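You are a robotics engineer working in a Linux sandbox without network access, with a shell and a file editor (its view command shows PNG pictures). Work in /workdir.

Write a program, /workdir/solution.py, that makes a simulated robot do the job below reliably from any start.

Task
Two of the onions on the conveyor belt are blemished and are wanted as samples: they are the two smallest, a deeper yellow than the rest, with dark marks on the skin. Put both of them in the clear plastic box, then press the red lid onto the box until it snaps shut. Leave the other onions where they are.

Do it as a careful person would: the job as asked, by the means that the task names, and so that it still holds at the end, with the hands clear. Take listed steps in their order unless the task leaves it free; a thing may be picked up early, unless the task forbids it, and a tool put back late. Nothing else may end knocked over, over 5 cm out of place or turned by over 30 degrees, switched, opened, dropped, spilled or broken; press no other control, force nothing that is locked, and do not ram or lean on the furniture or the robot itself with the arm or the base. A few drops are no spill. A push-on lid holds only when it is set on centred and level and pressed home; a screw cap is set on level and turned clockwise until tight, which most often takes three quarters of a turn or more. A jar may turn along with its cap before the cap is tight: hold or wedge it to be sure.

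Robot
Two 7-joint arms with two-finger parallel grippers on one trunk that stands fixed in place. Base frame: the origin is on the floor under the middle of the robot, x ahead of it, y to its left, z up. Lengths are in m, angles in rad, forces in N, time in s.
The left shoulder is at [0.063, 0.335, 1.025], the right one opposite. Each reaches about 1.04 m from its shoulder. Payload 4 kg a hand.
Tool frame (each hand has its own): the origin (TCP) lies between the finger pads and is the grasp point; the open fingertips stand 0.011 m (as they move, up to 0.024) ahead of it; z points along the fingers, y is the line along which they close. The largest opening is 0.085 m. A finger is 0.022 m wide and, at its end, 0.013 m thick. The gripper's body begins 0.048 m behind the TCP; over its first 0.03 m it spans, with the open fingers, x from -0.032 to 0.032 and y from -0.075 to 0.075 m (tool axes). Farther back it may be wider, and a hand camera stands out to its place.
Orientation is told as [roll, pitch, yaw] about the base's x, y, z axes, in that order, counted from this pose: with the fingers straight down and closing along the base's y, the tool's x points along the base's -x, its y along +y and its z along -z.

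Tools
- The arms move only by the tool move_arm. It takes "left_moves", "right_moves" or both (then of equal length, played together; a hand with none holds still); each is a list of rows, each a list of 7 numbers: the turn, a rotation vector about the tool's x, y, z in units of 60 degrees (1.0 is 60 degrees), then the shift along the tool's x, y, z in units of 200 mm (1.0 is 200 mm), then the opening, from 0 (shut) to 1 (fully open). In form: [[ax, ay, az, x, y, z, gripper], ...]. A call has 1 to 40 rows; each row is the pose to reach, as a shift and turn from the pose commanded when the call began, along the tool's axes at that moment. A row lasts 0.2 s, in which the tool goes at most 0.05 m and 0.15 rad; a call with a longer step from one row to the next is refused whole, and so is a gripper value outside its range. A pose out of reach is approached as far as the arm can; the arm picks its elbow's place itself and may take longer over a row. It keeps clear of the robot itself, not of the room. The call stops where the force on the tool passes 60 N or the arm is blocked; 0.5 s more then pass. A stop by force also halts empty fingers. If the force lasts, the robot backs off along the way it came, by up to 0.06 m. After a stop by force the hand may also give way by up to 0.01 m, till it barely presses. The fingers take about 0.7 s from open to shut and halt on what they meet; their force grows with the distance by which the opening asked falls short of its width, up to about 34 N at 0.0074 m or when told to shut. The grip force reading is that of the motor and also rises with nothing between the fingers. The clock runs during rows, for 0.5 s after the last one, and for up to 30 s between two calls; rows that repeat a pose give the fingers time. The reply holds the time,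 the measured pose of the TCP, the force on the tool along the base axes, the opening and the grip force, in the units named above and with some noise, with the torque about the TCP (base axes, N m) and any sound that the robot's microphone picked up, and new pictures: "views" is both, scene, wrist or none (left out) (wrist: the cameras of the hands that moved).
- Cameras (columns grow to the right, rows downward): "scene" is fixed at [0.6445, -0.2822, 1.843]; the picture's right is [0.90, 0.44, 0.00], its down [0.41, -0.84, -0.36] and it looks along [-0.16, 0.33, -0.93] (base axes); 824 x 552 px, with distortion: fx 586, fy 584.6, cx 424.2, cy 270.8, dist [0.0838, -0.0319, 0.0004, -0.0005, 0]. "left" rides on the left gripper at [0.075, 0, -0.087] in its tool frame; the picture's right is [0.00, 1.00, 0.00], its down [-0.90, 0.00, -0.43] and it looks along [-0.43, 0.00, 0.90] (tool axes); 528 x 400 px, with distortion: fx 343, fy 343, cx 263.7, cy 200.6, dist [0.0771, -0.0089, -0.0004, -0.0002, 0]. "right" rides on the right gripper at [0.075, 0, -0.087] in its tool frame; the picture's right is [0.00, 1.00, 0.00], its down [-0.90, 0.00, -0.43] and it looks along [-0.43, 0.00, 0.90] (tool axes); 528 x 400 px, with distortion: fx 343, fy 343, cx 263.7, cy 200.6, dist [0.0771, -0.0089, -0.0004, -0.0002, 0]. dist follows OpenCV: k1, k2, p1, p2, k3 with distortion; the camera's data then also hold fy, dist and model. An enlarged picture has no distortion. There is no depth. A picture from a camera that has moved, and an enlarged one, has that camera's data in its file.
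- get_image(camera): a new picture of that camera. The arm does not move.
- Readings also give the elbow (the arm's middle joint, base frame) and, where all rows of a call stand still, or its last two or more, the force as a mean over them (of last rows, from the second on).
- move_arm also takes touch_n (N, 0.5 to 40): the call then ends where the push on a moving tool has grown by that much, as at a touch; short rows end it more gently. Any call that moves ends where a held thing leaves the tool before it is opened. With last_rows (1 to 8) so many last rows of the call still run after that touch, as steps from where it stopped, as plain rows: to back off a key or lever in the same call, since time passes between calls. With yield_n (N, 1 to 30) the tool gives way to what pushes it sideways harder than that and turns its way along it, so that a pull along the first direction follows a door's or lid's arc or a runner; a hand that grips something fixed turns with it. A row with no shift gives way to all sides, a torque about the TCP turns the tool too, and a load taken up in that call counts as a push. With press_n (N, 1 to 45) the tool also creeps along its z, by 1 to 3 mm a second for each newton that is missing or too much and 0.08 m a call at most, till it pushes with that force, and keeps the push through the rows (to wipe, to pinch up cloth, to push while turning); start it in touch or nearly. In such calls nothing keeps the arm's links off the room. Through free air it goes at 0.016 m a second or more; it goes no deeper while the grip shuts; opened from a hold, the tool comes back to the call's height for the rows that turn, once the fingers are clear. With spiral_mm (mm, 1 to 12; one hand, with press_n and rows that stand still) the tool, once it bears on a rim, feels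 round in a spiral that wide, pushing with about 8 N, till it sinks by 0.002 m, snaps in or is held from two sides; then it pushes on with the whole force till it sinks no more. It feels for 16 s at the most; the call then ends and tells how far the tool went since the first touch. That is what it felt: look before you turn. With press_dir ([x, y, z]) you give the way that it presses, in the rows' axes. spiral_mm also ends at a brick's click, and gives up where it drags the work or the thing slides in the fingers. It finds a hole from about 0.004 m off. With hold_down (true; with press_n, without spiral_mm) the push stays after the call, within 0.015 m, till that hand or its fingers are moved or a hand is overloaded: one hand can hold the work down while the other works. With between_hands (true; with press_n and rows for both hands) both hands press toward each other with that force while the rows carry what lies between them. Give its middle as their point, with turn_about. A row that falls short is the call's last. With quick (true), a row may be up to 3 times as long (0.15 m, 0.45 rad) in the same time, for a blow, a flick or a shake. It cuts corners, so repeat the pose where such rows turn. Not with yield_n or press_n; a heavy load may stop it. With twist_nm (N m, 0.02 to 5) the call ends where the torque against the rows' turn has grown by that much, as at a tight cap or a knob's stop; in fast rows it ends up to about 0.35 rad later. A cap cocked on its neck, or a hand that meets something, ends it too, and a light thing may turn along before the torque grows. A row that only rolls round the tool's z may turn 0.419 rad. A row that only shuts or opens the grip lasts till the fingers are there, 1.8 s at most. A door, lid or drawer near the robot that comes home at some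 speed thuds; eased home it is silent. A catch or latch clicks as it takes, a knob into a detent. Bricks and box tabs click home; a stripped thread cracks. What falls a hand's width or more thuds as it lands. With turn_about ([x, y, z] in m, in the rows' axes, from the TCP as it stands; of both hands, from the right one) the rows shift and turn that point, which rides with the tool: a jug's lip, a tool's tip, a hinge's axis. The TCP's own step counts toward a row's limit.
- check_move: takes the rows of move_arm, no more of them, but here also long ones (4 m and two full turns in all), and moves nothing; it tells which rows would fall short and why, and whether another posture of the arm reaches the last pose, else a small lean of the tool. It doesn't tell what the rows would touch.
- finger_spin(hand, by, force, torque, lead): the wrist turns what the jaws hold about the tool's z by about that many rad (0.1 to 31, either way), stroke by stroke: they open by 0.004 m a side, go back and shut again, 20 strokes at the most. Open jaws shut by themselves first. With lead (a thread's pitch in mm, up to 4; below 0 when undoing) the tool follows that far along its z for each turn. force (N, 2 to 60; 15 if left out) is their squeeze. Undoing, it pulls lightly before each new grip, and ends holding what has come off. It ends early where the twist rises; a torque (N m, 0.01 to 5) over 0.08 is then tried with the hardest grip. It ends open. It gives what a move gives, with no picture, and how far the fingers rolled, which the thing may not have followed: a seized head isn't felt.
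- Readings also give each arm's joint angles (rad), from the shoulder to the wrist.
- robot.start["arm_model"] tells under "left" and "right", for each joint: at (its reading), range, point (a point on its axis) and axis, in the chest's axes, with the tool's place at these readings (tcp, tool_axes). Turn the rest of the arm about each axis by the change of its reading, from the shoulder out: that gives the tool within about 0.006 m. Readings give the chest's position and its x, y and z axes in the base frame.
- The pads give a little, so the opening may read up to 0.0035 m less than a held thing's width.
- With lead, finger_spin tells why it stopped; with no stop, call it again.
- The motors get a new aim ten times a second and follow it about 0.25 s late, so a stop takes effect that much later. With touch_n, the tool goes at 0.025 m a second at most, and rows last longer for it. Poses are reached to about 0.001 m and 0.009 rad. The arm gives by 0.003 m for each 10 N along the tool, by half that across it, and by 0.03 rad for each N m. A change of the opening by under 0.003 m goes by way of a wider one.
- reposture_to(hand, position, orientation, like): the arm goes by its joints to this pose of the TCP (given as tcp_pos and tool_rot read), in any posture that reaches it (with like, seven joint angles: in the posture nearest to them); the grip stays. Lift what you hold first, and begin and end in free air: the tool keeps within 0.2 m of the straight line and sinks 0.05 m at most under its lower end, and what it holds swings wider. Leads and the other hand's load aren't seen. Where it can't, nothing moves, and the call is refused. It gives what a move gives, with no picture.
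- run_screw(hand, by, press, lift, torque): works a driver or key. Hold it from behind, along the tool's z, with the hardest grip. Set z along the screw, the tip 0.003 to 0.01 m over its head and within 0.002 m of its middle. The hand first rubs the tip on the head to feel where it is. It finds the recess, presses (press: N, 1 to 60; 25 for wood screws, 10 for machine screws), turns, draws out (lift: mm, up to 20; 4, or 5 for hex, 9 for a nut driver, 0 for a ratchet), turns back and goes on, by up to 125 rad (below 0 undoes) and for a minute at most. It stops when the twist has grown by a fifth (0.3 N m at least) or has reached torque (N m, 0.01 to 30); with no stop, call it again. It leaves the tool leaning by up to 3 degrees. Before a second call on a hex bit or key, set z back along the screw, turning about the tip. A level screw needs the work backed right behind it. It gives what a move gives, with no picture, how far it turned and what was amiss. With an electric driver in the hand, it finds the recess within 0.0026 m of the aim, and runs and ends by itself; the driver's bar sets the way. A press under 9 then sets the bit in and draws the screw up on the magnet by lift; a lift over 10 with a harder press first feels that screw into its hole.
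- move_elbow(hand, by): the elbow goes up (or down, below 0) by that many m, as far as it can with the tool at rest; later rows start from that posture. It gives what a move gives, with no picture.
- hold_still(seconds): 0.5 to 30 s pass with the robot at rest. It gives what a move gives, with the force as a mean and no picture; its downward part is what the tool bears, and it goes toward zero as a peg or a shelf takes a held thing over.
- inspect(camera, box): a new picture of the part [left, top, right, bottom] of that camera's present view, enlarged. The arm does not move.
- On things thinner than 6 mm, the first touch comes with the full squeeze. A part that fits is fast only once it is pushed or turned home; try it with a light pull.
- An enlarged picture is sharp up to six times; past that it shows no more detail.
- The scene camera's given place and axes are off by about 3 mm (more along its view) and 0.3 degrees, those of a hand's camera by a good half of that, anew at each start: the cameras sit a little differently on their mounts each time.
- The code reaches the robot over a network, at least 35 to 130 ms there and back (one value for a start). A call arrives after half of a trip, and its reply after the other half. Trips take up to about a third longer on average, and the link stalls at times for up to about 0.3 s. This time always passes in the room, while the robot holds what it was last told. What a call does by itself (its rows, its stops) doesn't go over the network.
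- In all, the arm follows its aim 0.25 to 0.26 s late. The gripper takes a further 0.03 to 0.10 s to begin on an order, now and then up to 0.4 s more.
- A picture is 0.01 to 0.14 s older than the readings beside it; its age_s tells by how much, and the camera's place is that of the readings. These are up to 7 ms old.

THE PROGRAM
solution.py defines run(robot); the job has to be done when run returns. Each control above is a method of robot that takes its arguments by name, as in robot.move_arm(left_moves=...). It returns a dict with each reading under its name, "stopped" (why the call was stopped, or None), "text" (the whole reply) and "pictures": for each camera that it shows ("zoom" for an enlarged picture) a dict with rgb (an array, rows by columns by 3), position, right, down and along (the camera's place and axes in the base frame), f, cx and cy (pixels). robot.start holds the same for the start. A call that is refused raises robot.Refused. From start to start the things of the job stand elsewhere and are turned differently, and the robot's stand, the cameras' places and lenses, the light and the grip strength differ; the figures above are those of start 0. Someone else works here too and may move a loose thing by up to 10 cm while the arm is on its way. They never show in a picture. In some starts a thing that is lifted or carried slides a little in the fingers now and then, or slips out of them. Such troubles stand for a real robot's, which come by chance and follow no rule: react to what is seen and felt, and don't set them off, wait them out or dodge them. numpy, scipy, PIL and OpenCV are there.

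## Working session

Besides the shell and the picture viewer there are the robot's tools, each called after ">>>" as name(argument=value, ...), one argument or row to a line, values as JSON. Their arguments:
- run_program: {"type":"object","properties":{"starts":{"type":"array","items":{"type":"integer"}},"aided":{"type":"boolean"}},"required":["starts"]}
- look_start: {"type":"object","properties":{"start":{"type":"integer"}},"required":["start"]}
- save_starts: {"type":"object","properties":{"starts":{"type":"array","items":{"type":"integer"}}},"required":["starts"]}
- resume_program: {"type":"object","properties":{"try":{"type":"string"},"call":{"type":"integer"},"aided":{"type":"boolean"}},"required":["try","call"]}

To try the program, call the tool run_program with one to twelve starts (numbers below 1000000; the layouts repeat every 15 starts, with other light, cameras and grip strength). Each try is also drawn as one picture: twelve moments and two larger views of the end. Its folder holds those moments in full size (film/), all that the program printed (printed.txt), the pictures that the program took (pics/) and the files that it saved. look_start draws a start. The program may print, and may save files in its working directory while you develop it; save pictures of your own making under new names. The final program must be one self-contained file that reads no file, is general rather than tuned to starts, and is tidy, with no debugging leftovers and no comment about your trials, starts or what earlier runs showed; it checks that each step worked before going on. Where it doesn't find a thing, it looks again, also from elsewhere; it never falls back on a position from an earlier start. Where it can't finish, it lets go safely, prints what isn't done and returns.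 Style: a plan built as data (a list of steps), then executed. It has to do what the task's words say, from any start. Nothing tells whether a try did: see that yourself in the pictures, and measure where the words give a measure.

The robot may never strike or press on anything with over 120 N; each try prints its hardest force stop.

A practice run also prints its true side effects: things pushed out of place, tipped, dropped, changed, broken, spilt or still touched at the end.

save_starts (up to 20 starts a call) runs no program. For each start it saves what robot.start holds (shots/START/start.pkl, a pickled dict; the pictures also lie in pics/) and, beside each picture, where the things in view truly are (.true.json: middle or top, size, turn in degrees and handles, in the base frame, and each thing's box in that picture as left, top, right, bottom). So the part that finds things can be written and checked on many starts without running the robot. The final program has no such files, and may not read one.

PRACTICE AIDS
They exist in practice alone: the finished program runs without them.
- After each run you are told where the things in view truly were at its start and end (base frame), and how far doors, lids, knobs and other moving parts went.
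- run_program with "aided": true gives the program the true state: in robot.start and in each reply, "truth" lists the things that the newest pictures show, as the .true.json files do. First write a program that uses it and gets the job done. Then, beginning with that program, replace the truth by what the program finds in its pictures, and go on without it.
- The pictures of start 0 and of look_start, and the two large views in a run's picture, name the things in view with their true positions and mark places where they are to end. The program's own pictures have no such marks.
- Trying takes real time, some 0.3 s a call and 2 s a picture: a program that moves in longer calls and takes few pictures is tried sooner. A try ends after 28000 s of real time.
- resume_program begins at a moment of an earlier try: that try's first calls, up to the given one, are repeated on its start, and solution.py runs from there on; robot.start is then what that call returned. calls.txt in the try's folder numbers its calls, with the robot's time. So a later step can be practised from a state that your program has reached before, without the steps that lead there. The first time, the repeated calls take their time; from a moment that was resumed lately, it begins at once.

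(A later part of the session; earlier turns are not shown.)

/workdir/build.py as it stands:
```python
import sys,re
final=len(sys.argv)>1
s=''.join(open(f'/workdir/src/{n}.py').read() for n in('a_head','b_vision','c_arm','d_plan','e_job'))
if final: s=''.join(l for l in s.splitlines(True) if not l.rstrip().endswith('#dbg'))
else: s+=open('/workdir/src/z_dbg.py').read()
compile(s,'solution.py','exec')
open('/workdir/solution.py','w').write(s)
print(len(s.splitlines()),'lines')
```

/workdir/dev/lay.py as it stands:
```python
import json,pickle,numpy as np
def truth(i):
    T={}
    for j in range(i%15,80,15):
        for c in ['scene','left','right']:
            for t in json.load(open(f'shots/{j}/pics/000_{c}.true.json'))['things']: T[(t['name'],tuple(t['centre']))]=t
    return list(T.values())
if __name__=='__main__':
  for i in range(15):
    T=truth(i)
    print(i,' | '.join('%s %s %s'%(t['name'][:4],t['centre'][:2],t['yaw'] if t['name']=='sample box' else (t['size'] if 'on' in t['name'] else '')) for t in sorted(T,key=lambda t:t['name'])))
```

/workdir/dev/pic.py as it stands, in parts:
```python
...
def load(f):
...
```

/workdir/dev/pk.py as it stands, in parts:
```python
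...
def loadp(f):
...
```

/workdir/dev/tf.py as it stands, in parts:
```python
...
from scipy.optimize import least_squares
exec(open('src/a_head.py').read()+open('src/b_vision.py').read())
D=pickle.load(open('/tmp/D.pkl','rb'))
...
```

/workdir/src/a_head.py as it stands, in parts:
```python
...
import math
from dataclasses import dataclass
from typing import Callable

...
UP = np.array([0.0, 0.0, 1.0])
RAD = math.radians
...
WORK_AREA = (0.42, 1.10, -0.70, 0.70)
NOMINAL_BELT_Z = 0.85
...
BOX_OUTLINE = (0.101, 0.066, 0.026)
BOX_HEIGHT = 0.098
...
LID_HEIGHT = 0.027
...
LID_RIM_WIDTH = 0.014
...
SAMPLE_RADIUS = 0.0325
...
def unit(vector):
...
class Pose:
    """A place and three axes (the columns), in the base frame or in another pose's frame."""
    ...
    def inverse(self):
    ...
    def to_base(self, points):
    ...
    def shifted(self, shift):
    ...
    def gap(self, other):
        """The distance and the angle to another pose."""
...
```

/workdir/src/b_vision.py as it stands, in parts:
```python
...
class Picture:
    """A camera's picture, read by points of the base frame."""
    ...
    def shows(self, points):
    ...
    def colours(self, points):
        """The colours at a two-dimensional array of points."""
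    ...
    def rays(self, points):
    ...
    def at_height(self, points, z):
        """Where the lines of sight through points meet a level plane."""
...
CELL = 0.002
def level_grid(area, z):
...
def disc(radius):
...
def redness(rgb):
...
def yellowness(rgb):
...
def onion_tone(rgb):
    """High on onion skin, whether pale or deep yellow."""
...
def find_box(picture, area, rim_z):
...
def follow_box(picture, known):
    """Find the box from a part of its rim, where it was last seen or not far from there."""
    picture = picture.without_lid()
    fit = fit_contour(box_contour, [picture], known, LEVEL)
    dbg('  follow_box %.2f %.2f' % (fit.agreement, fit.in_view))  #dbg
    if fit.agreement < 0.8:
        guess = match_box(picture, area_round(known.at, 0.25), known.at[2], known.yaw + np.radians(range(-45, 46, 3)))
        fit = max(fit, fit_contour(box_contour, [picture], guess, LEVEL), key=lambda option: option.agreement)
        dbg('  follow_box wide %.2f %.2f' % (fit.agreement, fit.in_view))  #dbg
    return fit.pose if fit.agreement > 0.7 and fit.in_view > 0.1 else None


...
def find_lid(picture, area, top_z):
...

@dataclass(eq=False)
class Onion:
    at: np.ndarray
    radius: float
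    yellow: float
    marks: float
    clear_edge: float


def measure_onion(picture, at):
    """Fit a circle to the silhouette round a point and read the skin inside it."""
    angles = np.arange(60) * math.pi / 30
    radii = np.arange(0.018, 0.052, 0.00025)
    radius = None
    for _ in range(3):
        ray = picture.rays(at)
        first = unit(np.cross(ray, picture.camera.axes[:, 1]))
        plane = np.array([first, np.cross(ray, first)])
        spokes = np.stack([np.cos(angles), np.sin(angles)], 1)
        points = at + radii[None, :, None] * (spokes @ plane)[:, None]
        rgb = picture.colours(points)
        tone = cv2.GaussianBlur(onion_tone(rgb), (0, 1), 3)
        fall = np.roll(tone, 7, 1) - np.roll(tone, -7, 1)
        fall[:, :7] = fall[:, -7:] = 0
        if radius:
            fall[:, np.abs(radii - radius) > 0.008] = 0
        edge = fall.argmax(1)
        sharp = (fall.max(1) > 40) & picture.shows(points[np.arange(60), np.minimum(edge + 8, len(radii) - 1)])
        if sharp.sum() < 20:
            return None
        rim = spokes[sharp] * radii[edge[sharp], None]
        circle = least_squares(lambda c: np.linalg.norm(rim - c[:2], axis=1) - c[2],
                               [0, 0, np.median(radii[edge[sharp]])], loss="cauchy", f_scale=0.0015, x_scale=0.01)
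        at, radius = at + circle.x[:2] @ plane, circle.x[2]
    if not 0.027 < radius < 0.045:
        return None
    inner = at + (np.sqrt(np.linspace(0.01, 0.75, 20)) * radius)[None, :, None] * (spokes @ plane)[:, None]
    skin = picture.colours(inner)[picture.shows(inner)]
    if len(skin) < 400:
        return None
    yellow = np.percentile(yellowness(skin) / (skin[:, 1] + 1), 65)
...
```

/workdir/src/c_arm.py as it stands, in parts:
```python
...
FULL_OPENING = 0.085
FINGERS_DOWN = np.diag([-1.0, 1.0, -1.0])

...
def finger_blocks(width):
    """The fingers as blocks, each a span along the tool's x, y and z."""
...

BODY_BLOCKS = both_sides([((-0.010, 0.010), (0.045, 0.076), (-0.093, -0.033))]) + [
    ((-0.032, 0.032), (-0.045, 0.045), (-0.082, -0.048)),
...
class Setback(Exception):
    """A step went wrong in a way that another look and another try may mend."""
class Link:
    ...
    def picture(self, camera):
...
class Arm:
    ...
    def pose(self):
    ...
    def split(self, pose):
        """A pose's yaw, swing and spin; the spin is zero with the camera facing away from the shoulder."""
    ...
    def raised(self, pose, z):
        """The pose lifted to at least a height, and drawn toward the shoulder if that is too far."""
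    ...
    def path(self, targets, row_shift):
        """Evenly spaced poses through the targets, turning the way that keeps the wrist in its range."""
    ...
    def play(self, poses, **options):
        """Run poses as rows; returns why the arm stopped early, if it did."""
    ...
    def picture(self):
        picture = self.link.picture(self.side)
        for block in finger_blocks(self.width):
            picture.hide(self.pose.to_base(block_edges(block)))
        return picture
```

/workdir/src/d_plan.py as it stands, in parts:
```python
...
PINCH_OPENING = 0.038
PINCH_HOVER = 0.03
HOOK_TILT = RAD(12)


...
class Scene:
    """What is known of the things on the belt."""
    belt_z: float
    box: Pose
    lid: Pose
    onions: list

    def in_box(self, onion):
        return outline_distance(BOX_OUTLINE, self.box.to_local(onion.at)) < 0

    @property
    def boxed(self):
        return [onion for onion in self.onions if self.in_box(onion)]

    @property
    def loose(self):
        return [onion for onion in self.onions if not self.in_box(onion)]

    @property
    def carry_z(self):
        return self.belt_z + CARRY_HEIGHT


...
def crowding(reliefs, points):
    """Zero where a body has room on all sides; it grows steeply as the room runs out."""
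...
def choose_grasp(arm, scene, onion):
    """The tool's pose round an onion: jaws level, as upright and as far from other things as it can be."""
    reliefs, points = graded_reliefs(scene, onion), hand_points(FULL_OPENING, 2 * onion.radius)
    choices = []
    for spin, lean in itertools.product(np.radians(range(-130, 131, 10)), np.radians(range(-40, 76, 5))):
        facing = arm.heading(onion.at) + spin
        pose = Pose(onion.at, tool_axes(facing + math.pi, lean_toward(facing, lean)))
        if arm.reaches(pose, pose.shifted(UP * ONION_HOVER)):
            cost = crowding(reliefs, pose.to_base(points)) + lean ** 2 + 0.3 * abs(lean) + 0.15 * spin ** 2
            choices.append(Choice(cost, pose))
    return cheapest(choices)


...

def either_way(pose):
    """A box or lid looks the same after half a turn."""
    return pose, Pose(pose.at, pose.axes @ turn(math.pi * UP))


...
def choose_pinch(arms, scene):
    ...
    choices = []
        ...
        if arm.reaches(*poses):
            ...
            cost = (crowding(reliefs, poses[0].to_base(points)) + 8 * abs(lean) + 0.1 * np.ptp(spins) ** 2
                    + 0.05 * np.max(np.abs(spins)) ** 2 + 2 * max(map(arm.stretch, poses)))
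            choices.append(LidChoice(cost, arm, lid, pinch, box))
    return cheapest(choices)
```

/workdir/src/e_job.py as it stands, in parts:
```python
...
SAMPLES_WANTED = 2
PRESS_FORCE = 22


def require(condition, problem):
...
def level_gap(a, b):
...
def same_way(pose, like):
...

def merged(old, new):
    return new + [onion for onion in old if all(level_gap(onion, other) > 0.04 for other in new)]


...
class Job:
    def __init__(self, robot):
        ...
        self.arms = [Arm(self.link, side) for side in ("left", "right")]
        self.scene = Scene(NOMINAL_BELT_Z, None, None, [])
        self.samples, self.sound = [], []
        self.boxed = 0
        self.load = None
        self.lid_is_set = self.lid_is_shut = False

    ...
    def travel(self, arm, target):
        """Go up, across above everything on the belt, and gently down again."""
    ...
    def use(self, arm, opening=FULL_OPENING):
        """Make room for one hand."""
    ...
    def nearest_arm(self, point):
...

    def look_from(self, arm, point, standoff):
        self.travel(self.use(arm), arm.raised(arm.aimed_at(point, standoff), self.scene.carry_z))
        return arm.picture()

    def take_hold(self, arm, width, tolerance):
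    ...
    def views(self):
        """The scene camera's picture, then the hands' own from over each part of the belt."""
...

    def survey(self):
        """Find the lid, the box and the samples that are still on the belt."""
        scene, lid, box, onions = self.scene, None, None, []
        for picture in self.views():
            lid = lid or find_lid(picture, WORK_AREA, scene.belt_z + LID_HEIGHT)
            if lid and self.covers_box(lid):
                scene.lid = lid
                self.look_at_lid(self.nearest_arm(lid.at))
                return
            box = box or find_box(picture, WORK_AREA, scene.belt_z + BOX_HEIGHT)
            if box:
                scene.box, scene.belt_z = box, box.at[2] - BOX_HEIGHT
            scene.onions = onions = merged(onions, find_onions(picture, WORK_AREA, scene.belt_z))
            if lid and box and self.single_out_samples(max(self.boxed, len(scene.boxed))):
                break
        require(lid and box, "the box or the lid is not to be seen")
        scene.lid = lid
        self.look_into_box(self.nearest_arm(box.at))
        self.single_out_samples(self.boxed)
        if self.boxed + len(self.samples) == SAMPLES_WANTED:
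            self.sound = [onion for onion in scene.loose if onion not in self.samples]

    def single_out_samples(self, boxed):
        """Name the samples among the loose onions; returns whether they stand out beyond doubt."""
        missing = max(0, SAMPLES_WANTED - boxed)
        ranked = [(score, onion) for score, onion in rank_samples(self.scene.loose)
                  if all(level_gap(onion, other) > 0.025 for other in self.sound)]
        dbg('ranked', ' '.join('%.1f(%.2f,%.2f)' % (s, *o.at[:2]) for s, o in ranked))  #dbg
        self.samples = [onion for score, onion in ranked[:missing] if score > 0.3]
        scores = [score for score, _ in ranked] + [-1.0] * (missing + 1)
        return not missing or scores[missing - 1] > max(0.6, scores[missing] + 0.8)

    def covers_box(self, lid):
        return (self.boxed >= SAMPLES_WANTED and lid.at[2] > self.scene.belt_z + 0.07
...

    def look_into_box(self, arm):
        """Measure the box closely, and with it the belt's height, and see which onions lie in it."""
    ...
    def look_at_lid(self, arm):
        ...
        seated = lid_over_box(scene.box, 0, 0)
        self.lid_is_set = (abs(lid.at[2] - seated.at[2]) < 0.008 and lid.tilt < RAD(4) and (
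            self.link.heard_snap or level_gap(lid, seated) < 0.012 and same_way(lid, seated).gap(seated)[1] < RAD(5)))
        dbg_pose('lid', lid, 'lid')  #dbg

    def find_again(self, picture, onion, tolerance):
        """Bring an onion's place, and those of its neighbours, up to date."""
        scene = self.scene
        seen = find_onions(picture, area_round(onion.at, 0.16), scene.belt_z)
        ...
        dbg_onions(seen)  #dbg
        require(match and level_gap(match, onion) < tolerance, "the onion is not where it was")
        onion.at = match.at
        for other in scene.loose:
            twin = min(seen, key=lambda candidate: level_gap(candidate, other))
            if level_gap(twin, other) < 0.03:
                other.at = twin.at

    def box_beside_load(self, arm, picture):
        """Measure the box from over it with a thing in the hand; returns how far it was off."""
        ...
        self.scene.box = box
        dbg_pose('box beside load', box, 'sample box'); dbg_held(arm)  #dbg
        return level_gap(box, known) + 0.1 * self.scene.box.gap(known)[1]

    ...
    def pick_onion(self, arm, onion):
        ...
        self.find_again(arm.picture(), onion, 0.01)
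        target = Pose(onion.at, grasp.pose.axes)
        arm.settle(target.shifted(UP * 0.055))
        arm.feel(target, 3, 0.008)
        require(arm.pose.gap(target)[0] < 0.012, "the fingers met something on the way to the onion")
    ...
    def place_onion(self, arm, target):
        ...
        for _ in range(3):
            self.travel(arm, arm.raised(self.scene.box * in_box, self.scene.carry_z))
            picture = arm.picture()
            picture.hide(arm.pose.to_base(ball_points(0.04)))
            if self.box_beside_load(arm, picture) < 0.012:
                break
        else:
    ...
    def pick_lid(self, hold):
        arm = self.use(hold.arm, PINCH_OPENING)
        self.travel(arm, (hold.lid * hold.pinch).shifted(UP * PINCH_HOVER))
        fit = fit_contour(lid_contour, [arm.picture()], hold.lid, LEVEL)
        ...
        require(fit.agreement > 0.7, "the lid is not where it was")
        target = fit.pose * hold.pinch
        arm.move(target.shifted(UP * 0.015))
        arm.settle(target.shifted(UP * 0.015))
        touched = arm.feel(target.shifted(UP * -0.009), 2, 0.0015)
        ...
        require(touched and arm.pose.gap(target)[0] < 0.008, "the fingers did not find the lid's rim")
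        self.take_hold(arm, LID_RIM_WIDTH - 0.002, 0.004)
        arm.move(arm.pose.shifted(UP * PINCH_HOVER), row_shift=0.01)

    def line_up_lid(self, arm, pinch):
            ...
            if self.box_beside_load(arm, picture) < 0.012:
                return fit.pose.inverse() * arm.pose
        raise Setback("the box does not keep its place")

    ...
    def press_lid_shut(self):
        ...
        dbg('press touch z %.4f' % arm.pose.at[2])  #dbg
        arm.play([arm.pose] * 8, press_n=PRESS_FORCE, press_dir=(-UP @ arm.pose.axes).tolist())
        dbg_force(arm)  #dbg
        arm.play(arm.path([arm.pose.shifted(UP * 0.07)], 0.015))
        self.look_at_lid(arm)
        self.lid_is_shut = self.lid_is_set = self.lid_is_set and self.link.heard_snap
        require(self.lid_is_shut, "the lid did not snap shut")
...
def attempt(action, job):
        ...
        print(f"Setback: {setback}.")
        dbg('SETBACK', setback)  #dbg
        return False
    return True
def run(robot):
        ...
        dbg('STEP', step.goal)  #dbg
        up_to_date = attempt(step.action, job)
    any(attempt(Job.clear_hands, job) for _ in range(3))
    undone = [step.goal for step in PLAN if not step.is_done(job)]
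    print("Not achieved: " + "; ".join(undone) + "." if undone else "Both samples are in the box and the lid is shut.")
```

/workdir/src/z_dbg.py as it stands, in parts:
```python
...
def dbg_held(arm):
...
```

View /tmp/a.png

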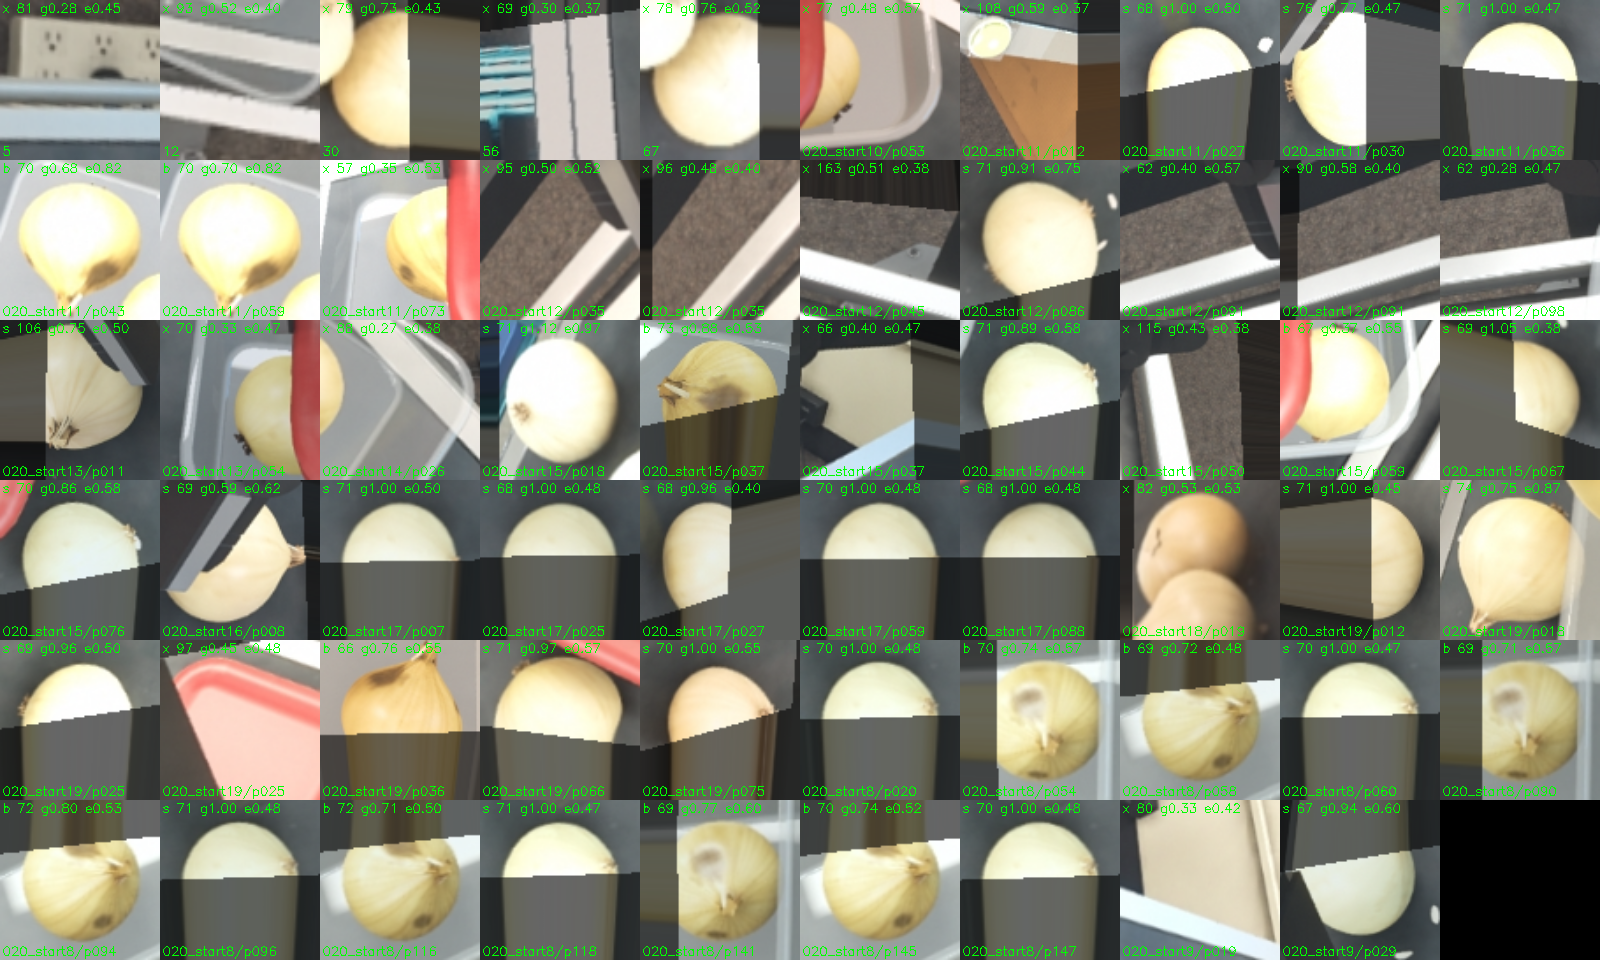

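```bash
cd /workdir; python3 - <<'E'
import re
s=open('src/b_vision.py').read()
a=s.index('@dataclass(eq=False)\nclass Onion')
s=s[:a]+'''@dataclass(eq=False)
class Onion:
    """An onion's place, mean radius and greatest width, its skin, and the share of its outline that was seen."""
    at: np.ndarray
    radius: float
    width: float
    yellow: float
    marks: float
    clear_edge: float


def fit_oval(angles, radii):
    """The greatest width of an outline given by its spokes, and how many of them lie on it."""
    waves = np.stack([np.ones_like(angles), np.cos(angles), np.sin(angles), np.cos(2 * angles), np.sin(2 * angles)], 1)
    oval = least_squares(lambda c: np.append(waves @ c - radii, 0.5 * c[3:]), [np.median(radii), 0, 0, 0, 0],
                         loss="cauchy", f_scale=0.0007, x_scale=0.01)
    return 2 * (oval.x[0] + math.hypot(*oval.x[3:])), np.sum(np.abs(oval.fun[:-2]) < 0.0015)


def measure_onion(picture, at, belt_z):
    """Fit a circle to the silhouette round a point and read the skin inside it."""
    angles = np.arange(60) * math.pi / 30
    spokes = np.stack([np.cos(angles), np.sin(angles)], 1)
    radii = np.arange(0.018, 0.052, 0.00025)
    radius = None
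    for _ in range(3):
        ray = picture.rays(at)
        first = unit(np.cross(ray, picture.camera.axes[:, 1]))
        plane = np.array([first, np.cross(ray, first)])
        points = at + radii[None, :, None] * (spokes @ plane)[:, None]
        tone = cv2.GaussianBlur(onion_tone(picture.colours(points)), (0, 1), 3)
        fall = np.roll(tone, 7, 1) - np.roll(tone, -7, 1)
        fall[:, :7] = fall[:, -7:] = 0
        if radius:
            fall[:, np.abs(radii - radius) > 0.008] = 0
        edge = fall.argmax(1)
        shown = picture.shows(points[np.arange(60), np.minimum(edge + 8, len(radii) - 1)])
        sharp = shown & (fall.max(1) > 40)
        if sharp.sum() < 20:
            return None
        rim = spokes[sharp] * radii[edge[sharp], None]
        circle = least_squares(lambda c: np.linalg.norm(rim - c[:2], axis=1) - c[2],
                               [0, 0, np.median(radii[edge[sharp]])], loss="cauchy", f_scale=0.0015, x_scale=0.01)
        at, radius = at + circle.x[:2] @ plane, circle.x[2]
    width, on_oval = fit_oval(angles[sharp], radii[edge[sharp]])
    if not 0.027 < radius < 0.045 or width > 0.09 or on_oval < max(20, 0.55 * shown.sum()):
        return None
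    inner = at + (np.sqrt(np.linspace(0.01, 0.8, 20)) * radius)[None, :, None] * (spokes @ plane)[:, None]
    skin = picture.colours(inner)[picture.shows(inner)]
    if len(skin) < 400:
        return None
    yellow = np.percentile(yellowness(skin) / (skin[:, 1] + 1), 65)
    marks = np.mean(skin[:, 1] < 0.65 * np.median(skin[:, 1]))
    centre = picture.at_height(at, belt_z + min(radius, 0.036))
    scale = np.linalg.norm(centre - picture.camera.at) / np.linalg.norm(at - picture.camera.at)
    return Onion(centre, radius * scale, width * scale, yellow, marks, on_oval / 60)


def find_onions(picture, area, belt_z):
    grid = level_grid(area, belt_z + SAMPLE_RADIUS)
    rgb, visible = picture.colours(grid), picture.shows(grid)
    if visible.sum() < 100:
        return []
    tone = onion_tone(rgb)
    dark, bright = np.percentile(tone[visible], [25, 99.5])
    skin = visible & (tone > 0.55 * dark + 0.45 * bright) & (redness(rgb) < 25)
    skin = cv2.morphologyEx(skin.astype(np.uint8), cv2.MORPH_CLOSE, disc(0.004))
    depth = cv2.GaussianBlur(cv2.distanceTransform(skin, cv2.DIST_L2, 5), (0, 0), 2) * CELL
    peaks = np.argwhere((depth == cv2.dilate(depth, disc(0.016))) & (depth > 0.012) & (depth < 0.055))
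    found = [measure_onion(picture, grid[tuple(peak)], belt_z) for peak in peaks]
    return distinct([onion for onion in found if onion and onion.marks < 0.2])


def distinct(onions):
    """Of several sightings of one onion, keep the clearest."""
    onions = sorted(onions, key=lambda onion: -onion.clear_edge)
    return [onion for k, onion in enumerate(onions)
            if all(np.linalg.norm(onion.at - other.at) > 0.045 for other in onions[:k])]


def sample_score(onion, usual_yellow):
    """Over 1 for a small, deep yellow or marked onion, under 0 for a sound one."""
    smallness = min(3.0, (0.071 - onion.width) / 0.001)
    if onion.clear_edge < 0.7:
        smallness = min(smallness, -1.0)
    return smallness + np.clip((onion.yellow - usual_yellow) / 0.06, -1, 1.5) + min(onion.marks, 0.05) / 0.05


'''
open('src/b_vision.py','w').write(s)
E
cat > dev/tv.py <<'E'
import sys,pickle,json,time,glob
sys.path.insert(0,'dev')
from lay import truth
from pk import loadp
def dbg(*a): pass
exec(open('src/a_head.py').read()+open('src/b_vision.py').read())
A=[]
def show(tag,cam,p,T):
    B=[np.array(t['centre']) for t in T if t['name']=='blemished onion']
    S=[np.array(t['centre']) for t in T if t['name']=='onion']
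    O=find_onions(p,WORK_AREA,0.85); u=np.median([o.yellow for o in O]) if O else 0
    for o in O:
        lab='b' if B and min(np.linalg.norm(o.at-b) for b in B)<0.02 else ('s' if cam=='scene' or S and min(np.linalg.norm(o.at-b) for b in S)<0.02 else 'x')
        s=sample_score(o,u); A.append((cam=='scene',lab,s))
        if (lab=='b' and s<1.2 and o.clear_edge>0.6) or (lab!='b' and s>-0.5) or lab=='x' or o.at[0]>1.0 or o.at[0]<0.48: print(tag,cam,lab,'%.1f w%.1f y%.2f/%.2f m%.2f e%.2f'%(s,o.width*1000,o.yellow,u,o.marks,o.clear_edge),np.round(o.at[:2],2))
    for b in B:
        if b[2]<0.89 and p.shows(b+0.04*np.array([[1,0,0],[0,1,0],[-1,0,0],[0,-1,0]])).all() and not any(np.linalg.norm(o.at-b)<0.02 for o in O): print(tag,cam,'MISSED',b)
for i in range(80):
    show(i,'scene',Picture(pickle.load(open(f'shots/{i}/start.pkl','rb'))['pictures']['scene']),truth(i))
for f in sorted(glob.glob('runs/020*/p[0-9]*.pkl')):
    k=loadp(f)
    if k['camera']!='scene' and k.get('truth') and k[k['camera']+'_opening']>0.08: show(f[5:-4],k['camera'],Picture(k['pic']),k['truth'])
for c in(True,False):
    for l in 'bs': print(c,l,np.round(np.percentile([s for cc,ll,s in A if cc==c and ll==l],[0,2,10,50,90,98,100]),1),sum(cc==c and ll==l for cc,ll,s in A))
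E
python3 dev/tv.py
```

```text
Traceback (most recent call last):
  File "/workdir/dev/tv.py", line 22, in <module>
    if k['camera']!='scene' and k.get('truth') and k[k['camera']+'_opening']>0.08: show(f[5:-4],k['camera'],Picture(k['pic']),k['truth'])
                                                   ~^^^^^^^^^^^^^^^^^^^^^^^^
KeyError: 'left_opening'
```

```bash
cd /workdir; sed -i "s/ and k\[k\['camera'\]+'_opening'\]>0.08//" dev/tv.py; python3 dev/tv.py
```

```text
020_start10/p034 left MISSED [0.61  0.226 0.886]
020_start10/p042 left MISSED [0.61  0.226 0.886]
020_start10/p053 left MISSED [0.59  0.302 0.886]
020_start10/p053 left MISSED [0.61  0.226 0.886]
020_start10/p062 left MISSED [0.592 0.3   0.886]
020_start10/p062 left MISSED [0.612 0.224 0.886]
020_start10/p065 left MISSED [0.592 0.3   0.886]
020_start10/p065 left MISSED [0.612 0.224 0.886]
020_start10/p070 left MISSED [0.592 0.3   0.886]
020_start10/p070 left MISSED [0.612 0.224 0.886]
020_start11/p012 left b -0.0 w69.0 y0.35/0.35 m0.05 e0.65 [0.95 0.02]
020_start11/p036 left MISSED [0.634 0.253 0.886]
020_start11/p073 left MISSED [0.689 0.302 0.886]
020_start11/p073 left MISSED [0.634 0.253 0.886]
020_start11/p082 left MISSED [0.69  0.304 0.886]
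020_start11/p082 left MISSED [0.635 0.255 0.886]
020_start11/p085 left MISSED [0.69  0.304 0.886]
020_start11/p085 left MISSED [0.635 0.255 0.886]
020_start11/p090 left MISSED [0.691 0.304 0.886]
020_start11/p090 left MISSED [0.635 0.255 0.886]
020_start12/p035 left MISSED [0.535 0.066 0.885]
020_start12/p056 right MISSED [ 0.521 -0.007  0.886]
020_start12/p056 right MISSED [0.535 0.066 0.885]
020_start12/p081 right MISSED [ 0.523 -0.007  0.886]
020_start12/p081 right MISSED [0.535 0.066 0.885]
020_start12/p086 left s 0.2 w70.8 y0.15/0.15 m0.00 e0.70 [0.72 0.15]
020_start12/p086 left MISSED [ 0.523 -0.007  0.886]
020_start12/p091 right MISSED [ 0.523 -0.007  0.886]
020_start12/p098 right MISSED [ 0.523 -0.007  0.886]
020_start13/p034 left MISSED [0.592 0.397 0.885]
020_start13/p054 left MISSED [0.625 0.331 0.886]
020_start13/p054 left MISSED [0.592 0.397 0.885]
020_start13/p063 left MISSED [0.626 0.334 0.886]
020_start13/p063 left MISSED [0.593 0.4   0.885]
020_start13/p066 left MISSED [0.626 0.334 0.886]
020_start13/p066 left MISSED [0.593 0.4   0.885]
020_start13/p071 left MISSED [0.626 0.334 0.886]
020_start13/p071 left MISSED [0.593 0.4   0.885]
020_start14/p038 left MISSED [0.563 0.227 0.885]
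020_start14/p047 left MISSED [0.577 0.162 0.886]
020_start14/p057 left MISSED [0.577 0.162 0.886]
020_start14/p057 left MISSED [0.563 0.227 0.885]
020_start14/p066 left MISSED [0.575 0.165 0.886]
020_start14/p066 left MISSED [0.562 0.23  0.885]
020_start14/p069 left MISSED [0.575 0.165 0.886]
020_start14/p069 left MISSED [0.562 0.23  0.885]
020_start14/p074 left MISSED [0.576 0.165 0.886]
020_start14/p074 left MISSED [0.563 0.23  0.885]
020_start15/p018 right s 0.1 w70.9 y0.09/0.09 m0.00 e0.95 [0.85 0.08]
020_start15/p028 left MISSED [0.575 0.083 0.885]
020_start15/p059 right MISSED [0.486 0.056 0.887]
020_start15/p059 right MISSED [0.575 0.083 0.885]
020_start15/p067 right MISSED [0.489 0.058 0.887]
020_start15/p067 right MISSED [0.577 0.086 0.885]
020_start15/p071 left MISSED [0.489 0.058 0.887]
020_start15/p071 left MISSED [0.577 0.086 0.885]
020_start15/p076 left MISSED [0.49  0.057 0.887]
020_start15/p076 left MISSED [0.578 0.086 0.885]
020_start16/p034 left MISSED [0.63  0.423 0.886]
020_start16/p055 left MISSED [0.57  0.35  0.886]
020_start16/p055 left MISSED [0.63  0.423 0.886]
020_start16/p064 left MISSED [0.571 0.35  0.886]
020_start16/p064 left MISSED [0.631 0.423 0.886]
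020_start16/p067 left MISSED [0.571 0.35  0.886]
020_start16/p067 left MISSED [0.631 0.423 0.886]
020_start16/p072 left MISSED [0.571 0.35  0.886]
020_start16/p072 left MISSED [0.631 0.423 0.886]
020_start17/p072 left MISSED [0.604 0.356 0.887]
020_start17/p072 left MISSED [0.618 0.295 0.883]
020_start17/p080 left MISSED [0.604 0.358 0.887]
020_start17/p080 left MISSED [0.618 0.296 0.883]
020_start17/p083 left MISSED [0.604 0.358 0.887]
020_start17/p083 left MISSED [0.618 0.296 0.883]
020_start17/p088 left MISSED [0.604 0.358 0.887]
020_start17/p088 left MISSED [0.618 0.296 0.883]
020_start18/p037 right MISSED [0.621 0.045 0.886]
020_start18/p046 left MISSED [0.621 0.045 0.886]
020_start18/p058 left MISSED [0.604 0.118 0.885]
020_start18/p058 left MISSED [0.621 0.045 0.886]
020_start18/p066 left MISSED [0.605 0.117 0.885]
020_start18/p066 left MISSED [0.623 0.044 0.886]
020_start18/p069 left MISSED [0.605 0.117 0.885]
020_start18/p069 left MISSED [0.623 0.044 0.886]
020_start18/p074 left MISSED [0.605 0.117 0.885]
020_start18/p074 left MISSED [0.623 0.043 0.886]
020_start19/p057 right MISSED [0.634 0.027 0.886]
020_start19/p057 right MISSED [0.718 0.035 0.886]
020_start19/p066 right s -0.2 w71.1 y0.20/0.15 m0.00 e0.57 [0.86 0.03]
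020_start19/p066 right MISSED [0.638 0.027 0.886]
020_start19/p066 right MISSED [0.722 0.036 0.886]
020_start19/p070 left MISSED [0.638 0.027 0.886]
020_start19/p070 left MISSED [0.722 0.036 0.886]
020_start19/p075 left MISSED [0.638 0.027 0.886]
020_start19/p075 left MISSED [0.722 0.036 0.886]
020_start9/p057 left MISSED [0.565 0.18  0.887]
020_start9/p057 left MISSED [0.578 0.266 0.883]
020_start9/p065 left MISSED [0.566 0.181 0.887]
020_start9/p065 left MISSED [0.578 0.268 0.883]
020_start9/p068 left MISSED [0.566 0.181 0.887]
020_start9/p068 left MISSED [0.578 0.268 0.883]
020_start9/p073 left MISSED [0.566 0.181 0.887]
020_start9/p073 left MISSED [0.578 0.268 0.883]
True b [3.  3.4 3.8 4.8 5.4 5.5 5.5] 160
True s [-8.5 -6.5 -5.7 -3.7 -2.6 -2.  -1. ] 462
False b [-1.  -0.7 -0.1  3.2  4.5  5.1  5.4] 145
False s [-14.4  -8.8  -5.6  -3.2  -1.3  -0.5   0.2] 139
```

```bash
cd /workdir; python3 - <<'E'
def sub(f,*pairs):
    s=open(f).read()
    for a,b in pairs:
        assert s.count(a)==1,(s.count(a),a)
        s=s.replace(a,b)
    open(f,'w').write(s)
sub('src/a_head.py',('from dataclasses import dataclass\n','from dataclasses import dataclass, field\n'))
sub('src/d_plan.py',
('''    """What is known of the things on the belt."""
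    belt_z: float
    box: Pose
    lid: Pose
    onions: list

''','''    """What is known of the things on the belt, and the tool's poses with which a hold has been tried."""
    belt_z: float = NOMINAL_BELT_Z
    belt_was_felt: bool = False
    box: Pose = None
    lid: Pose = None
    onions: list = field(default_factory=list)
    tried_holds: list = field(default_factory=list)

    def set_box(self, box):
        """The box gives the belt's height, until that has been felt."""
        if not self.belt_was_felt:
            self.belt_z = box.at[2] - BOX_HEIGHT
        self.box = box.shifted(UP * (self.belt_z + BOX_HEIGHT - box.at[2]))

    def times_tried(self, pose):
        return sum(shift < 0.02 and angle < 0.4 for shift, angle in map(pose.gap, self.tried_holds))

'''),
('''            cost = crowding(reliefs, pose.to_base(points)) + lean ** 2 + 0.3 * abs(lean) + 0.15 * spin ** 2
''','''            cost = (crowding(reliefs, pose.to_base(points)) + lean ** 2 + 0.3 * abs(lean) + 0.15 * spin ** 2
                    + 0.6 * scene.times_tried(pose))
'''),
('''                    + 0.05 * np.max(np.abs(spins)) ** 2 + 2 * max(map(arm.stretch, poses)))
''','''                    + 0.05 * np.max(np.abs(spins)) ** 2 + 2 * max(map(arm.stretch, poses))
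                    + 0.3 * scene.times_tried(poses[0]))
'''))
s=open('src/e_job.py').read()
a=s.index('def merged('); b=s.index('@dataclass\nclass Load')
s=s[:a]+s[b:]
a=s.index('    def survey(self)'); b=s.index('    def covers_box')
s=s[:a]+'''    def survey(self):
        """Find the lid, the box and the samples that are still on the belt."""
        scene, lid, box, onions = self.scene, None, None, []
        for picture in self.views():
            lid = lid or find_lid(picture, WORK_AREA, scene.belt_z + LID_HEIGHT)
            if lid and self.covers_box(lid):
                scene.lid = lid
                self.look_at_lid(self.nearest_arm(lid.at))
                return
            box = box or find_box(picture, WORK_AREA, scene.belt_z + BOX_HEIGHT)
            if box:
                scene.set_box(box)
            scene.onions = onions = distinct(onions + find_onions(picture, WORK_AREA, scene.belt_z))
            if lid and box and self.single_out_samples() + max(self.boxed, len(scene.boxed)) >= SAMPLES_WANTED:
                break
        require(lid and box, "the box or the lid is not to be seen")
        scene.lid = lid
        self.look_into_box(self.nearest_arm(box.at))

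    def single_out_samples(self):
        """List the loose onions that look blemished, the likeliest first; returns how many are beyond doubt."""
        loose = self.scene.loose
        usual_yellow = np.median([onion.yellow for onion in loose]) if loose else 0.0
        score = {onion: sample_score(onion, usual_yellow) for onion in loose}
        doubts = {onion: sum(level_gap(onion, other) < 0.025 for other in self.unconfirmed) for onion in loose}
        self.samples = sorted((onion for onion in loose if score[onion] > 0.5),
                              key=lambda onion: (doubts[onion], -score[onion]))
        dbg('ranked', ' '.join('%.1f(%.2f,%.2f)' % (s, *o.at[:2]) for o, s in score.items() if s > -2), 'of', len(loose))  #dbg
        return sum(score[onion] > 1.5 and not doubts[onion] for onion in self.samples)

'''+s[b:]
open('src/e_job.py','w').write(s)
sub('src/e_job.py',
('PRESS_FORCE = 22\n','PRESS_FORCES = (22, 34)\nOTHER_VIEWPOINTS = np.array([(0, 0, 0), (0, 0, 0), (0, 0.04, 0.02), (0, -0.04, 0.02), (-0.03, 0, 0.03)])\n'),
('''        self.scene = Scene(NOMINAL_BELT_Z, None, None, [])
        self.samples, self.sound = [], []
        self.boxed = 0
''','''        self.scene = Scene()
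        self.samples, self.unconfirmed = [], []
        self.boxed = self.presses = self.setbacks = 0
'''),
('''    def look_from(self, arm, point, standoff):
''','''    def look_from(self, arm, point, standoff):
        """Take a picture with a hand's camera; after repeated setbacks, from a little elsewhere."""
        point = point + OTHER_VIEWPOINTS[self.setbacks % len(OTHER_VIEWPOINTS)]
'''),
('''        scene.box, scene.belt_z = box, box.at[2] - BOX_HEIGHT
        seen''','''        scene.set_box(box)
        seen'''),
('''        self.lid_is_set = (abs(lid.at[2] - seated.at[2]) < 0.008 and lid.tilt < RAD(4) and (
            self.link.heard_snap or level_gap(lid, seated) < 0.012 and same_way(lid, seated).gap(seated)[1] < RAD(5)))
''','''        level = abs(lid.at[2] - seated.at[2]) < 0.008 and lid.tilt < RAD(4)
        centred = level_gap(lid, seated) < 0.012 and same_way(lid, seated).gap(seated)[1] < RAD(5)
        self.lid_is_set = level and (self.link.heard_snap or centred and self.presses < len(PRESS_FORCES))
'''),
('''        """Bring an onion's place, and those of its neighbours, up to date."""
''','''        """Confirm a sample from close by, and bring its place and those of its neighbours up to date."""
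'''),
('''        require(match and level_gap(match, onion) < tolerance, "the onion is not where it was")
        onion.at = match.at
        for other in scene.loose:
            twin = min(seen, key=lambda candidate: level_gap(candidate, other))
            if level_gap(twin, other) < 0.03:
                other.at = twin.at
''','''        if not match or level_gap(match, onion) > tolerance or sample_score(match, match.yellow) < -1.5:
            self.unconfirmed.append(onion)
            raise Setback("the blemished onion is not where it was")
        for sighting in seen:
            known = min(scene.onions, key=lambda other: level_gap(other, sighting))
            if level_gap(known, sighting) < 0.03:
                known.at = sighting.at
            else:
                scene.onions.append(sighting)
'''),
('''        target = Pose(onion.at, grasp.pose.axes)
''','''        target = Pose(onion.at, grasp.pose.axes)
        self.scene.tried_holds.append(target)
'''),
('''        target = fit.pose * hold.pinch
''','''        target = fit.pose * hold.pinch
        scene.tried_holds.append(target)
'''),
('''        arm = self.use(hold.arm, PINCH_OPENING)
''','''        scene, arm = self.scene, self.use(hold.arm, PINCH_OPENING)
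'''),
('''        self.take_hold(arm, LID_RIM_WIDTH - 0.002, 0.004)
''','''        felt_belt_z = (arm.pose * hold.pinch.inverse()).at[2] + PINCH_GIVE - LID_HEIGHT
        self.take_hold(arm, LID_RIM_WIDTH - 0.002, 0.004)
        if fit.pose.tilt < RAD(1.5) and abs(felt_belt_z - scene.belt_z) < 0.008:
            scene.belt_z, scene.belt_was_felt = felt_belt_z, True
            scene.set_box(scene.box)
            dbg('felt belt %.4f' % felt_belt_z)  #dbg
'''),
('''                return fit.pose.inverse() * arm.pose
''','''                self.link.heard_snap, self.presses = False, 0
                return fit.pose.inverse() * arm.pose
'''),
('''        arm.play([arm.pose] * 8, press_n=PRESS_FORCE, press_dir=(-UP @ arm.pose.axes).tolist())
''','''        force = PRESS_FORCES[min(self.presses, len(PRESS_FORCES) - 1)]
        arm.play([arm.pose] * 8, press_n=force, press_dir=(-UP @ arm.pose.axes).tolist())
        self.presses += 1
'''),
('self.lid_is_shut = self.lid_is_set = self.lid_is_set and self.link.heard_snap','self.lid_is_shut = self.lid_is_set and self.link.heard_snap'),
('''        dbg('SETBACK', setback)  #dbg
''','''        job.setbacks += 1
        dbg('SETBACK', setback)  #dbg
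'''),
('''        up_to_date = attempt(step.action, job)
''','''        up_to_date = attempt(step.action, job)
        if up_to_date:
            job.setbacks = 0
'''),
)
sub('src/d_plan.py',('PINCH_HOVER = 0.03\n','PINCH_HOVER = 0.03\nPINCH_GIVE = 0.002\n'))
E
python3 build.py; grep -n "follow_box" runs/016_start3/log.txt; ls runs/016_start3/ runs/016_start3/pics | head -60; grep -h follow_box runs/020*/log.txt | cut -c14- | tr '\n' ';'
```

```text
1324 lines
runs/016_start3/:
calls.txt
film
film.png
pics
printed.txt
solution.py

runs/016_start3/pics:
000_left.json
000_left.png
000_right.json
000_right.png
000_scene.json
000_scene.png
007_scene.json
007_scene.png
010_left.json
010_left.png
014_right.json
014_right.png
018_right.json
018_right.png
026_right.json
026_right.png
035_right.json
035_right.png
041_left.json
041_left.png
045_left.json
045_left.png
053_left.json
053_left.png
062_scene.json
062_scene.png
065_left.json
065_left.png
068_left.json
068_left.png
071_left.json
071_left.png
079_left.json
079_left.png
087_left.json
087_left.png
091_right.json
091_right.png
094_right.json
094_right.png
102_right.json
102_right.png
112_right.json
112_right.png
117_left.json
117_left.png
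123_left.json
123_left.png
 follow_box 1.00 0.28; follow_box 0.96 0.35; follow_box 0.94 0.24; follow_box 1.00 0.28; follow_box 1.00 0.32; follow_box 0.97 0.25; follow_box 1.00 0.24; follow_box 1.00 0.25; follow_box 0.89 0.24; follow_box 0.91 0.24; follow_box 0.92 0.24; follow_box 1.00 0.28; follow_box 1.00 0.28; follow_box 1.00 0.23; follow_box 1.00 0.27; follow_box 0.68 0.38; follow_box wide 0.73 0.38; follow_box 0.94 0.24; follow_box 1.00 0.24; follow_box 0.86 0.25; follow_box 0.89 0.24; follow_box 1.00 0.32; follow_box 0.95 0.27; follow_box 0.89 0.24; follow_box 1.00 0.28; follow_box 0.96 0.31; follow_box 1.00 0.23; follow_box 0.92 0.26; follow_box 0.85 0.57; follow_box 0.88 0.22; follow_box 0.95 0.30; follow_box 0.73 0.30; follow_box wide 0.73 0.30; follow_box 1.00 0.22; follow_box 0.97 0.26; follow_box 1.00 0.26; follow_box 0.91 0.31; follow_box 0.94 0.22;grep: runs/016_start3/log.txt: No such file or directory
```

```bash
cd /workdir; grep -B3 -A3 "follow_box wide" runs/020*/log.txt | cut -c1-170 | grep -v onions; python3 dev/pk.py /tmp/b.png 2 400 runs/020_start14/p038.pkl runs/020_start19/p036.pkl; python3 dev/m.py /tmp/c.png 2 400 runs/016_start3/pics/053_left.png runs/016_start3/pics/079_left.png; python3 -c "
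import cv2,numpy as np
cv2.imwrite('/tmp/a.png',np.vstack([cv2.imread('/tmp/b.png'),cv2.imread('/tmp/c.png')]))"
```

```text
runs/020_start14/log.txt-[ 36 110.4] HOLD left 0.0647 22.6
runs/020_start14/log.txt-[ 38 113.6]   follow_box 0.68 0.38
runs/020_start14/log.txt:[ 38 113.6]   follow_box wide 0.73 0.38
runs/020_start14/log.txt-[ 38 113.6] box beside load at [0.5731 0.2066 0.9488] yaw 101.0 tilt 0.0 | err [-2.9  0.6  0.8] yaw 0.0 true tilt 0
runs/020_start14/log.txt-[ 38 113.6]   onion in tool [-1.5 -0.2  1.5]
runs/020_start14/log.txt-[ 41 120.3] release short by 0.0015, width 0.0647
--
runs/020_start19/log.txt-[ 34 106.4] HOLD left 0.0645 42.4
runs/020_start19/log.txt-[ 36 110.2]   follow_box 0.73 0.30
runs/020_start19/log.txt:[ 36 110.2]   follow_box wide 0.73 0.30
runs/020_start19/log.txt-[ 36 110.2] box beside load at [0.6864 0.0328 0.9448] yaw 7.9 tilt 0.0 | err [-2.6  3.8 -3.2] yaw -0.1 true tilt 0
runs/020_start19/log.txt-[ 36 110.2]   onion in tool [1.8 0.8 3.6]
runs/020_start19/log.txt-[ 39 116.8] release short by 0.0015, width 0.0645
```

View /tmp/a.png

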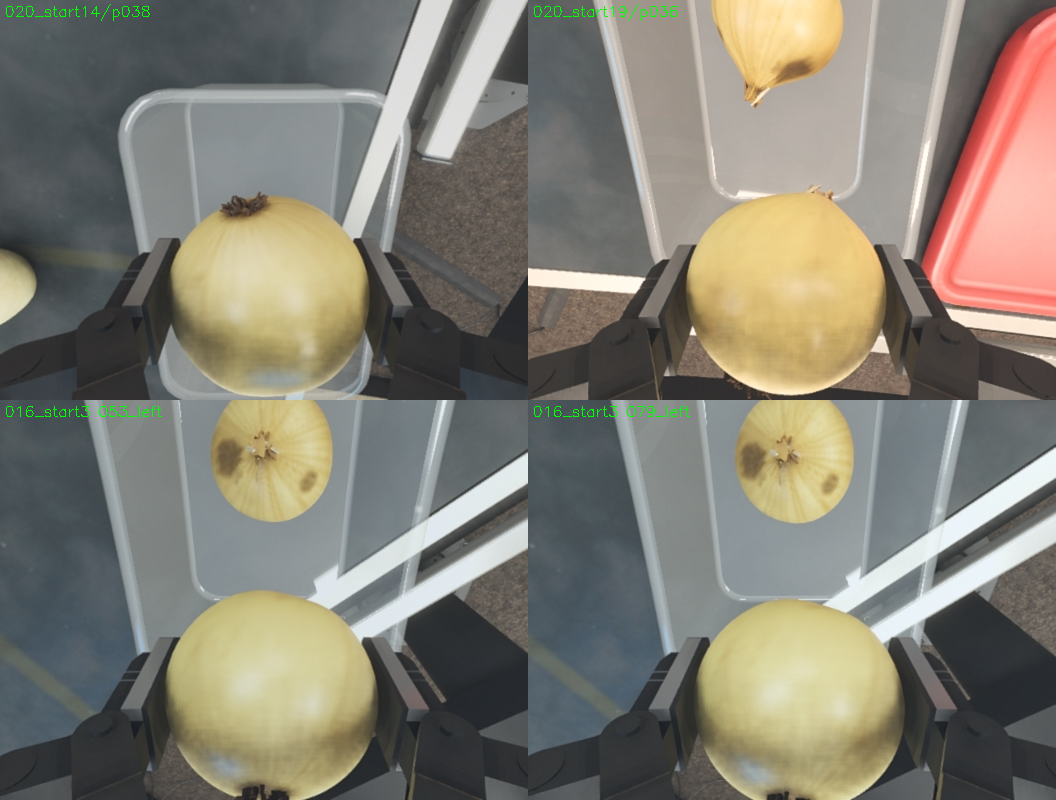

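```bash
cd /workdir; cat > dev/ed.py <<'E'
def sub(f,*pairs):
    s=open(f).read()
    for a,b in pairs:
        assert s.count(a)==1,(s.count(a),a)
        s=s.replace(a,b)
    open(f,'w').write(s)
E
python3 - <<'E'
import sys; sys.path.insert(0,'dev')
from ed import sub
sub('src/d_plan.py',('''def either_way(pose):''','''def onion_showing_box(box, axes, z):
    """The tool's pose at a height from which its camera sees the box's far rim beyond a held onion."""
    ahead = unit(axes[:, 0] * (1, 1, 0))
    rim = box.at + ahead / np.max(np.abs(ahead @ box.axes)[:2] / BOX_OUTLINE[:2])
    camera, sight = axes @ CAMERA_ON_TOOL, axes @ (-0.06, 0, 1)
    return Pose(rim + sight * (z + camera[2] - rim[2]) / sight[2] - camera, axes)


def either_way(pose):'''))
sub('src/c_arm.py',('FINGERS_DOWN = np.diag','CAMERA_ON_TOOL = np.array([0.075, 0.0, -0.087])\nFINGERS_DOWN = np.diag'),
('BODY_BLOCKS = both','KNUCKLES = ((-0.02, 0.016), (-0.08, 0.08), (-0.06, -0.033))\nBODY_BLOCKS = both'),
('''        for block in finger_blocks(self.width):
            picture.hide''','''        for block in [KNUCKLES, *finger_blocks(self.width)]:
            picture.hide'''))
sub('src/b_vision.py',('if fit.agreement < 0.8:','if fit.agreement < 0.9:'),('fit.agreement > 0.7 and fit.in_view > 0.1','fit.agreement > 0.6 and fit.in_view > 0.1'))
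sub('src/e_job.py',('''            self.travel(arm, arm.raised(self.scene.box * in_box, self.scene.carry_z))
''','''            view = onion_showing_box(self.scene.box, (self.scene.box * in_box).axes, self.scene.carry_z)
            self.travel(arm, arm.raised(view, self.scene.carry_z))
'''),
('''    def box_beside_load(self, arm, picture):''','''    def box_beside_load(self, picture):'''),
('''dbg_held(arm)  #dbg''','''dbg_held(self.load.arm)  #dbg'''),
('''            if self.box_beside_load(arm, picture) < 0.012:
                break''','''            if self.box_beside_load(picture) < 0.012:
                break'''),
('''            if self.box_beside_load(arm, picture) < 0.012:
                self.link''','''            if self.box_beside_load(picture) < 0.012:
                self.link'''))
E
python3 build.py
cat > dev/sum.py <<'E'
import sys,glob,re
for d in sorted(glob.glob('runs/%s_*'%sys.argv[1]),key=lambda d:int(d.split('start')[1])):
    L=open(d+'/log.txt').read().splitlines(); o=[]
    for l in L:
        b=l[12:].strip()
        if b.startswith('SETBACK'): o.append('!'+l[1:4].strip()+':'+re.sub(r'the \w+ arm stopped in row \d+ \(\w+ hand\): ','',b[8:]).split(';')[0])
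        elif b.startswith('HOLD'): o.append('H'+b.split()[1][0]+'%.1f'%(1000*float(b.split()[2])))
        elif b.startswith('release'): o.append('R%.0f/%.1f'%(1000*float(b.split()[3][:-1]),1000*float(b.split()[-1])))
        elif b.startswith('follow_box'): o.append(('w' if 'wide' in b else 'f')+b.split()[-2])
        elif b.startswith('hook touch'): o.append('hook%.1f'%(1000*float(b.split()[-1])))
        elif b.startswith('felt'): o.append('belt'+b.split()[-1][-3:])
        elif 'heard' in b: o.append('<'+b.split('heard: ')[1]+'>')
        elif b.startswith('press touch'): o.append('P'+b.split()[-1][-3:])
    print(d.split('start')[1],L[-1][:11],' '.join(o))
E
```

```text
1335 lines
```

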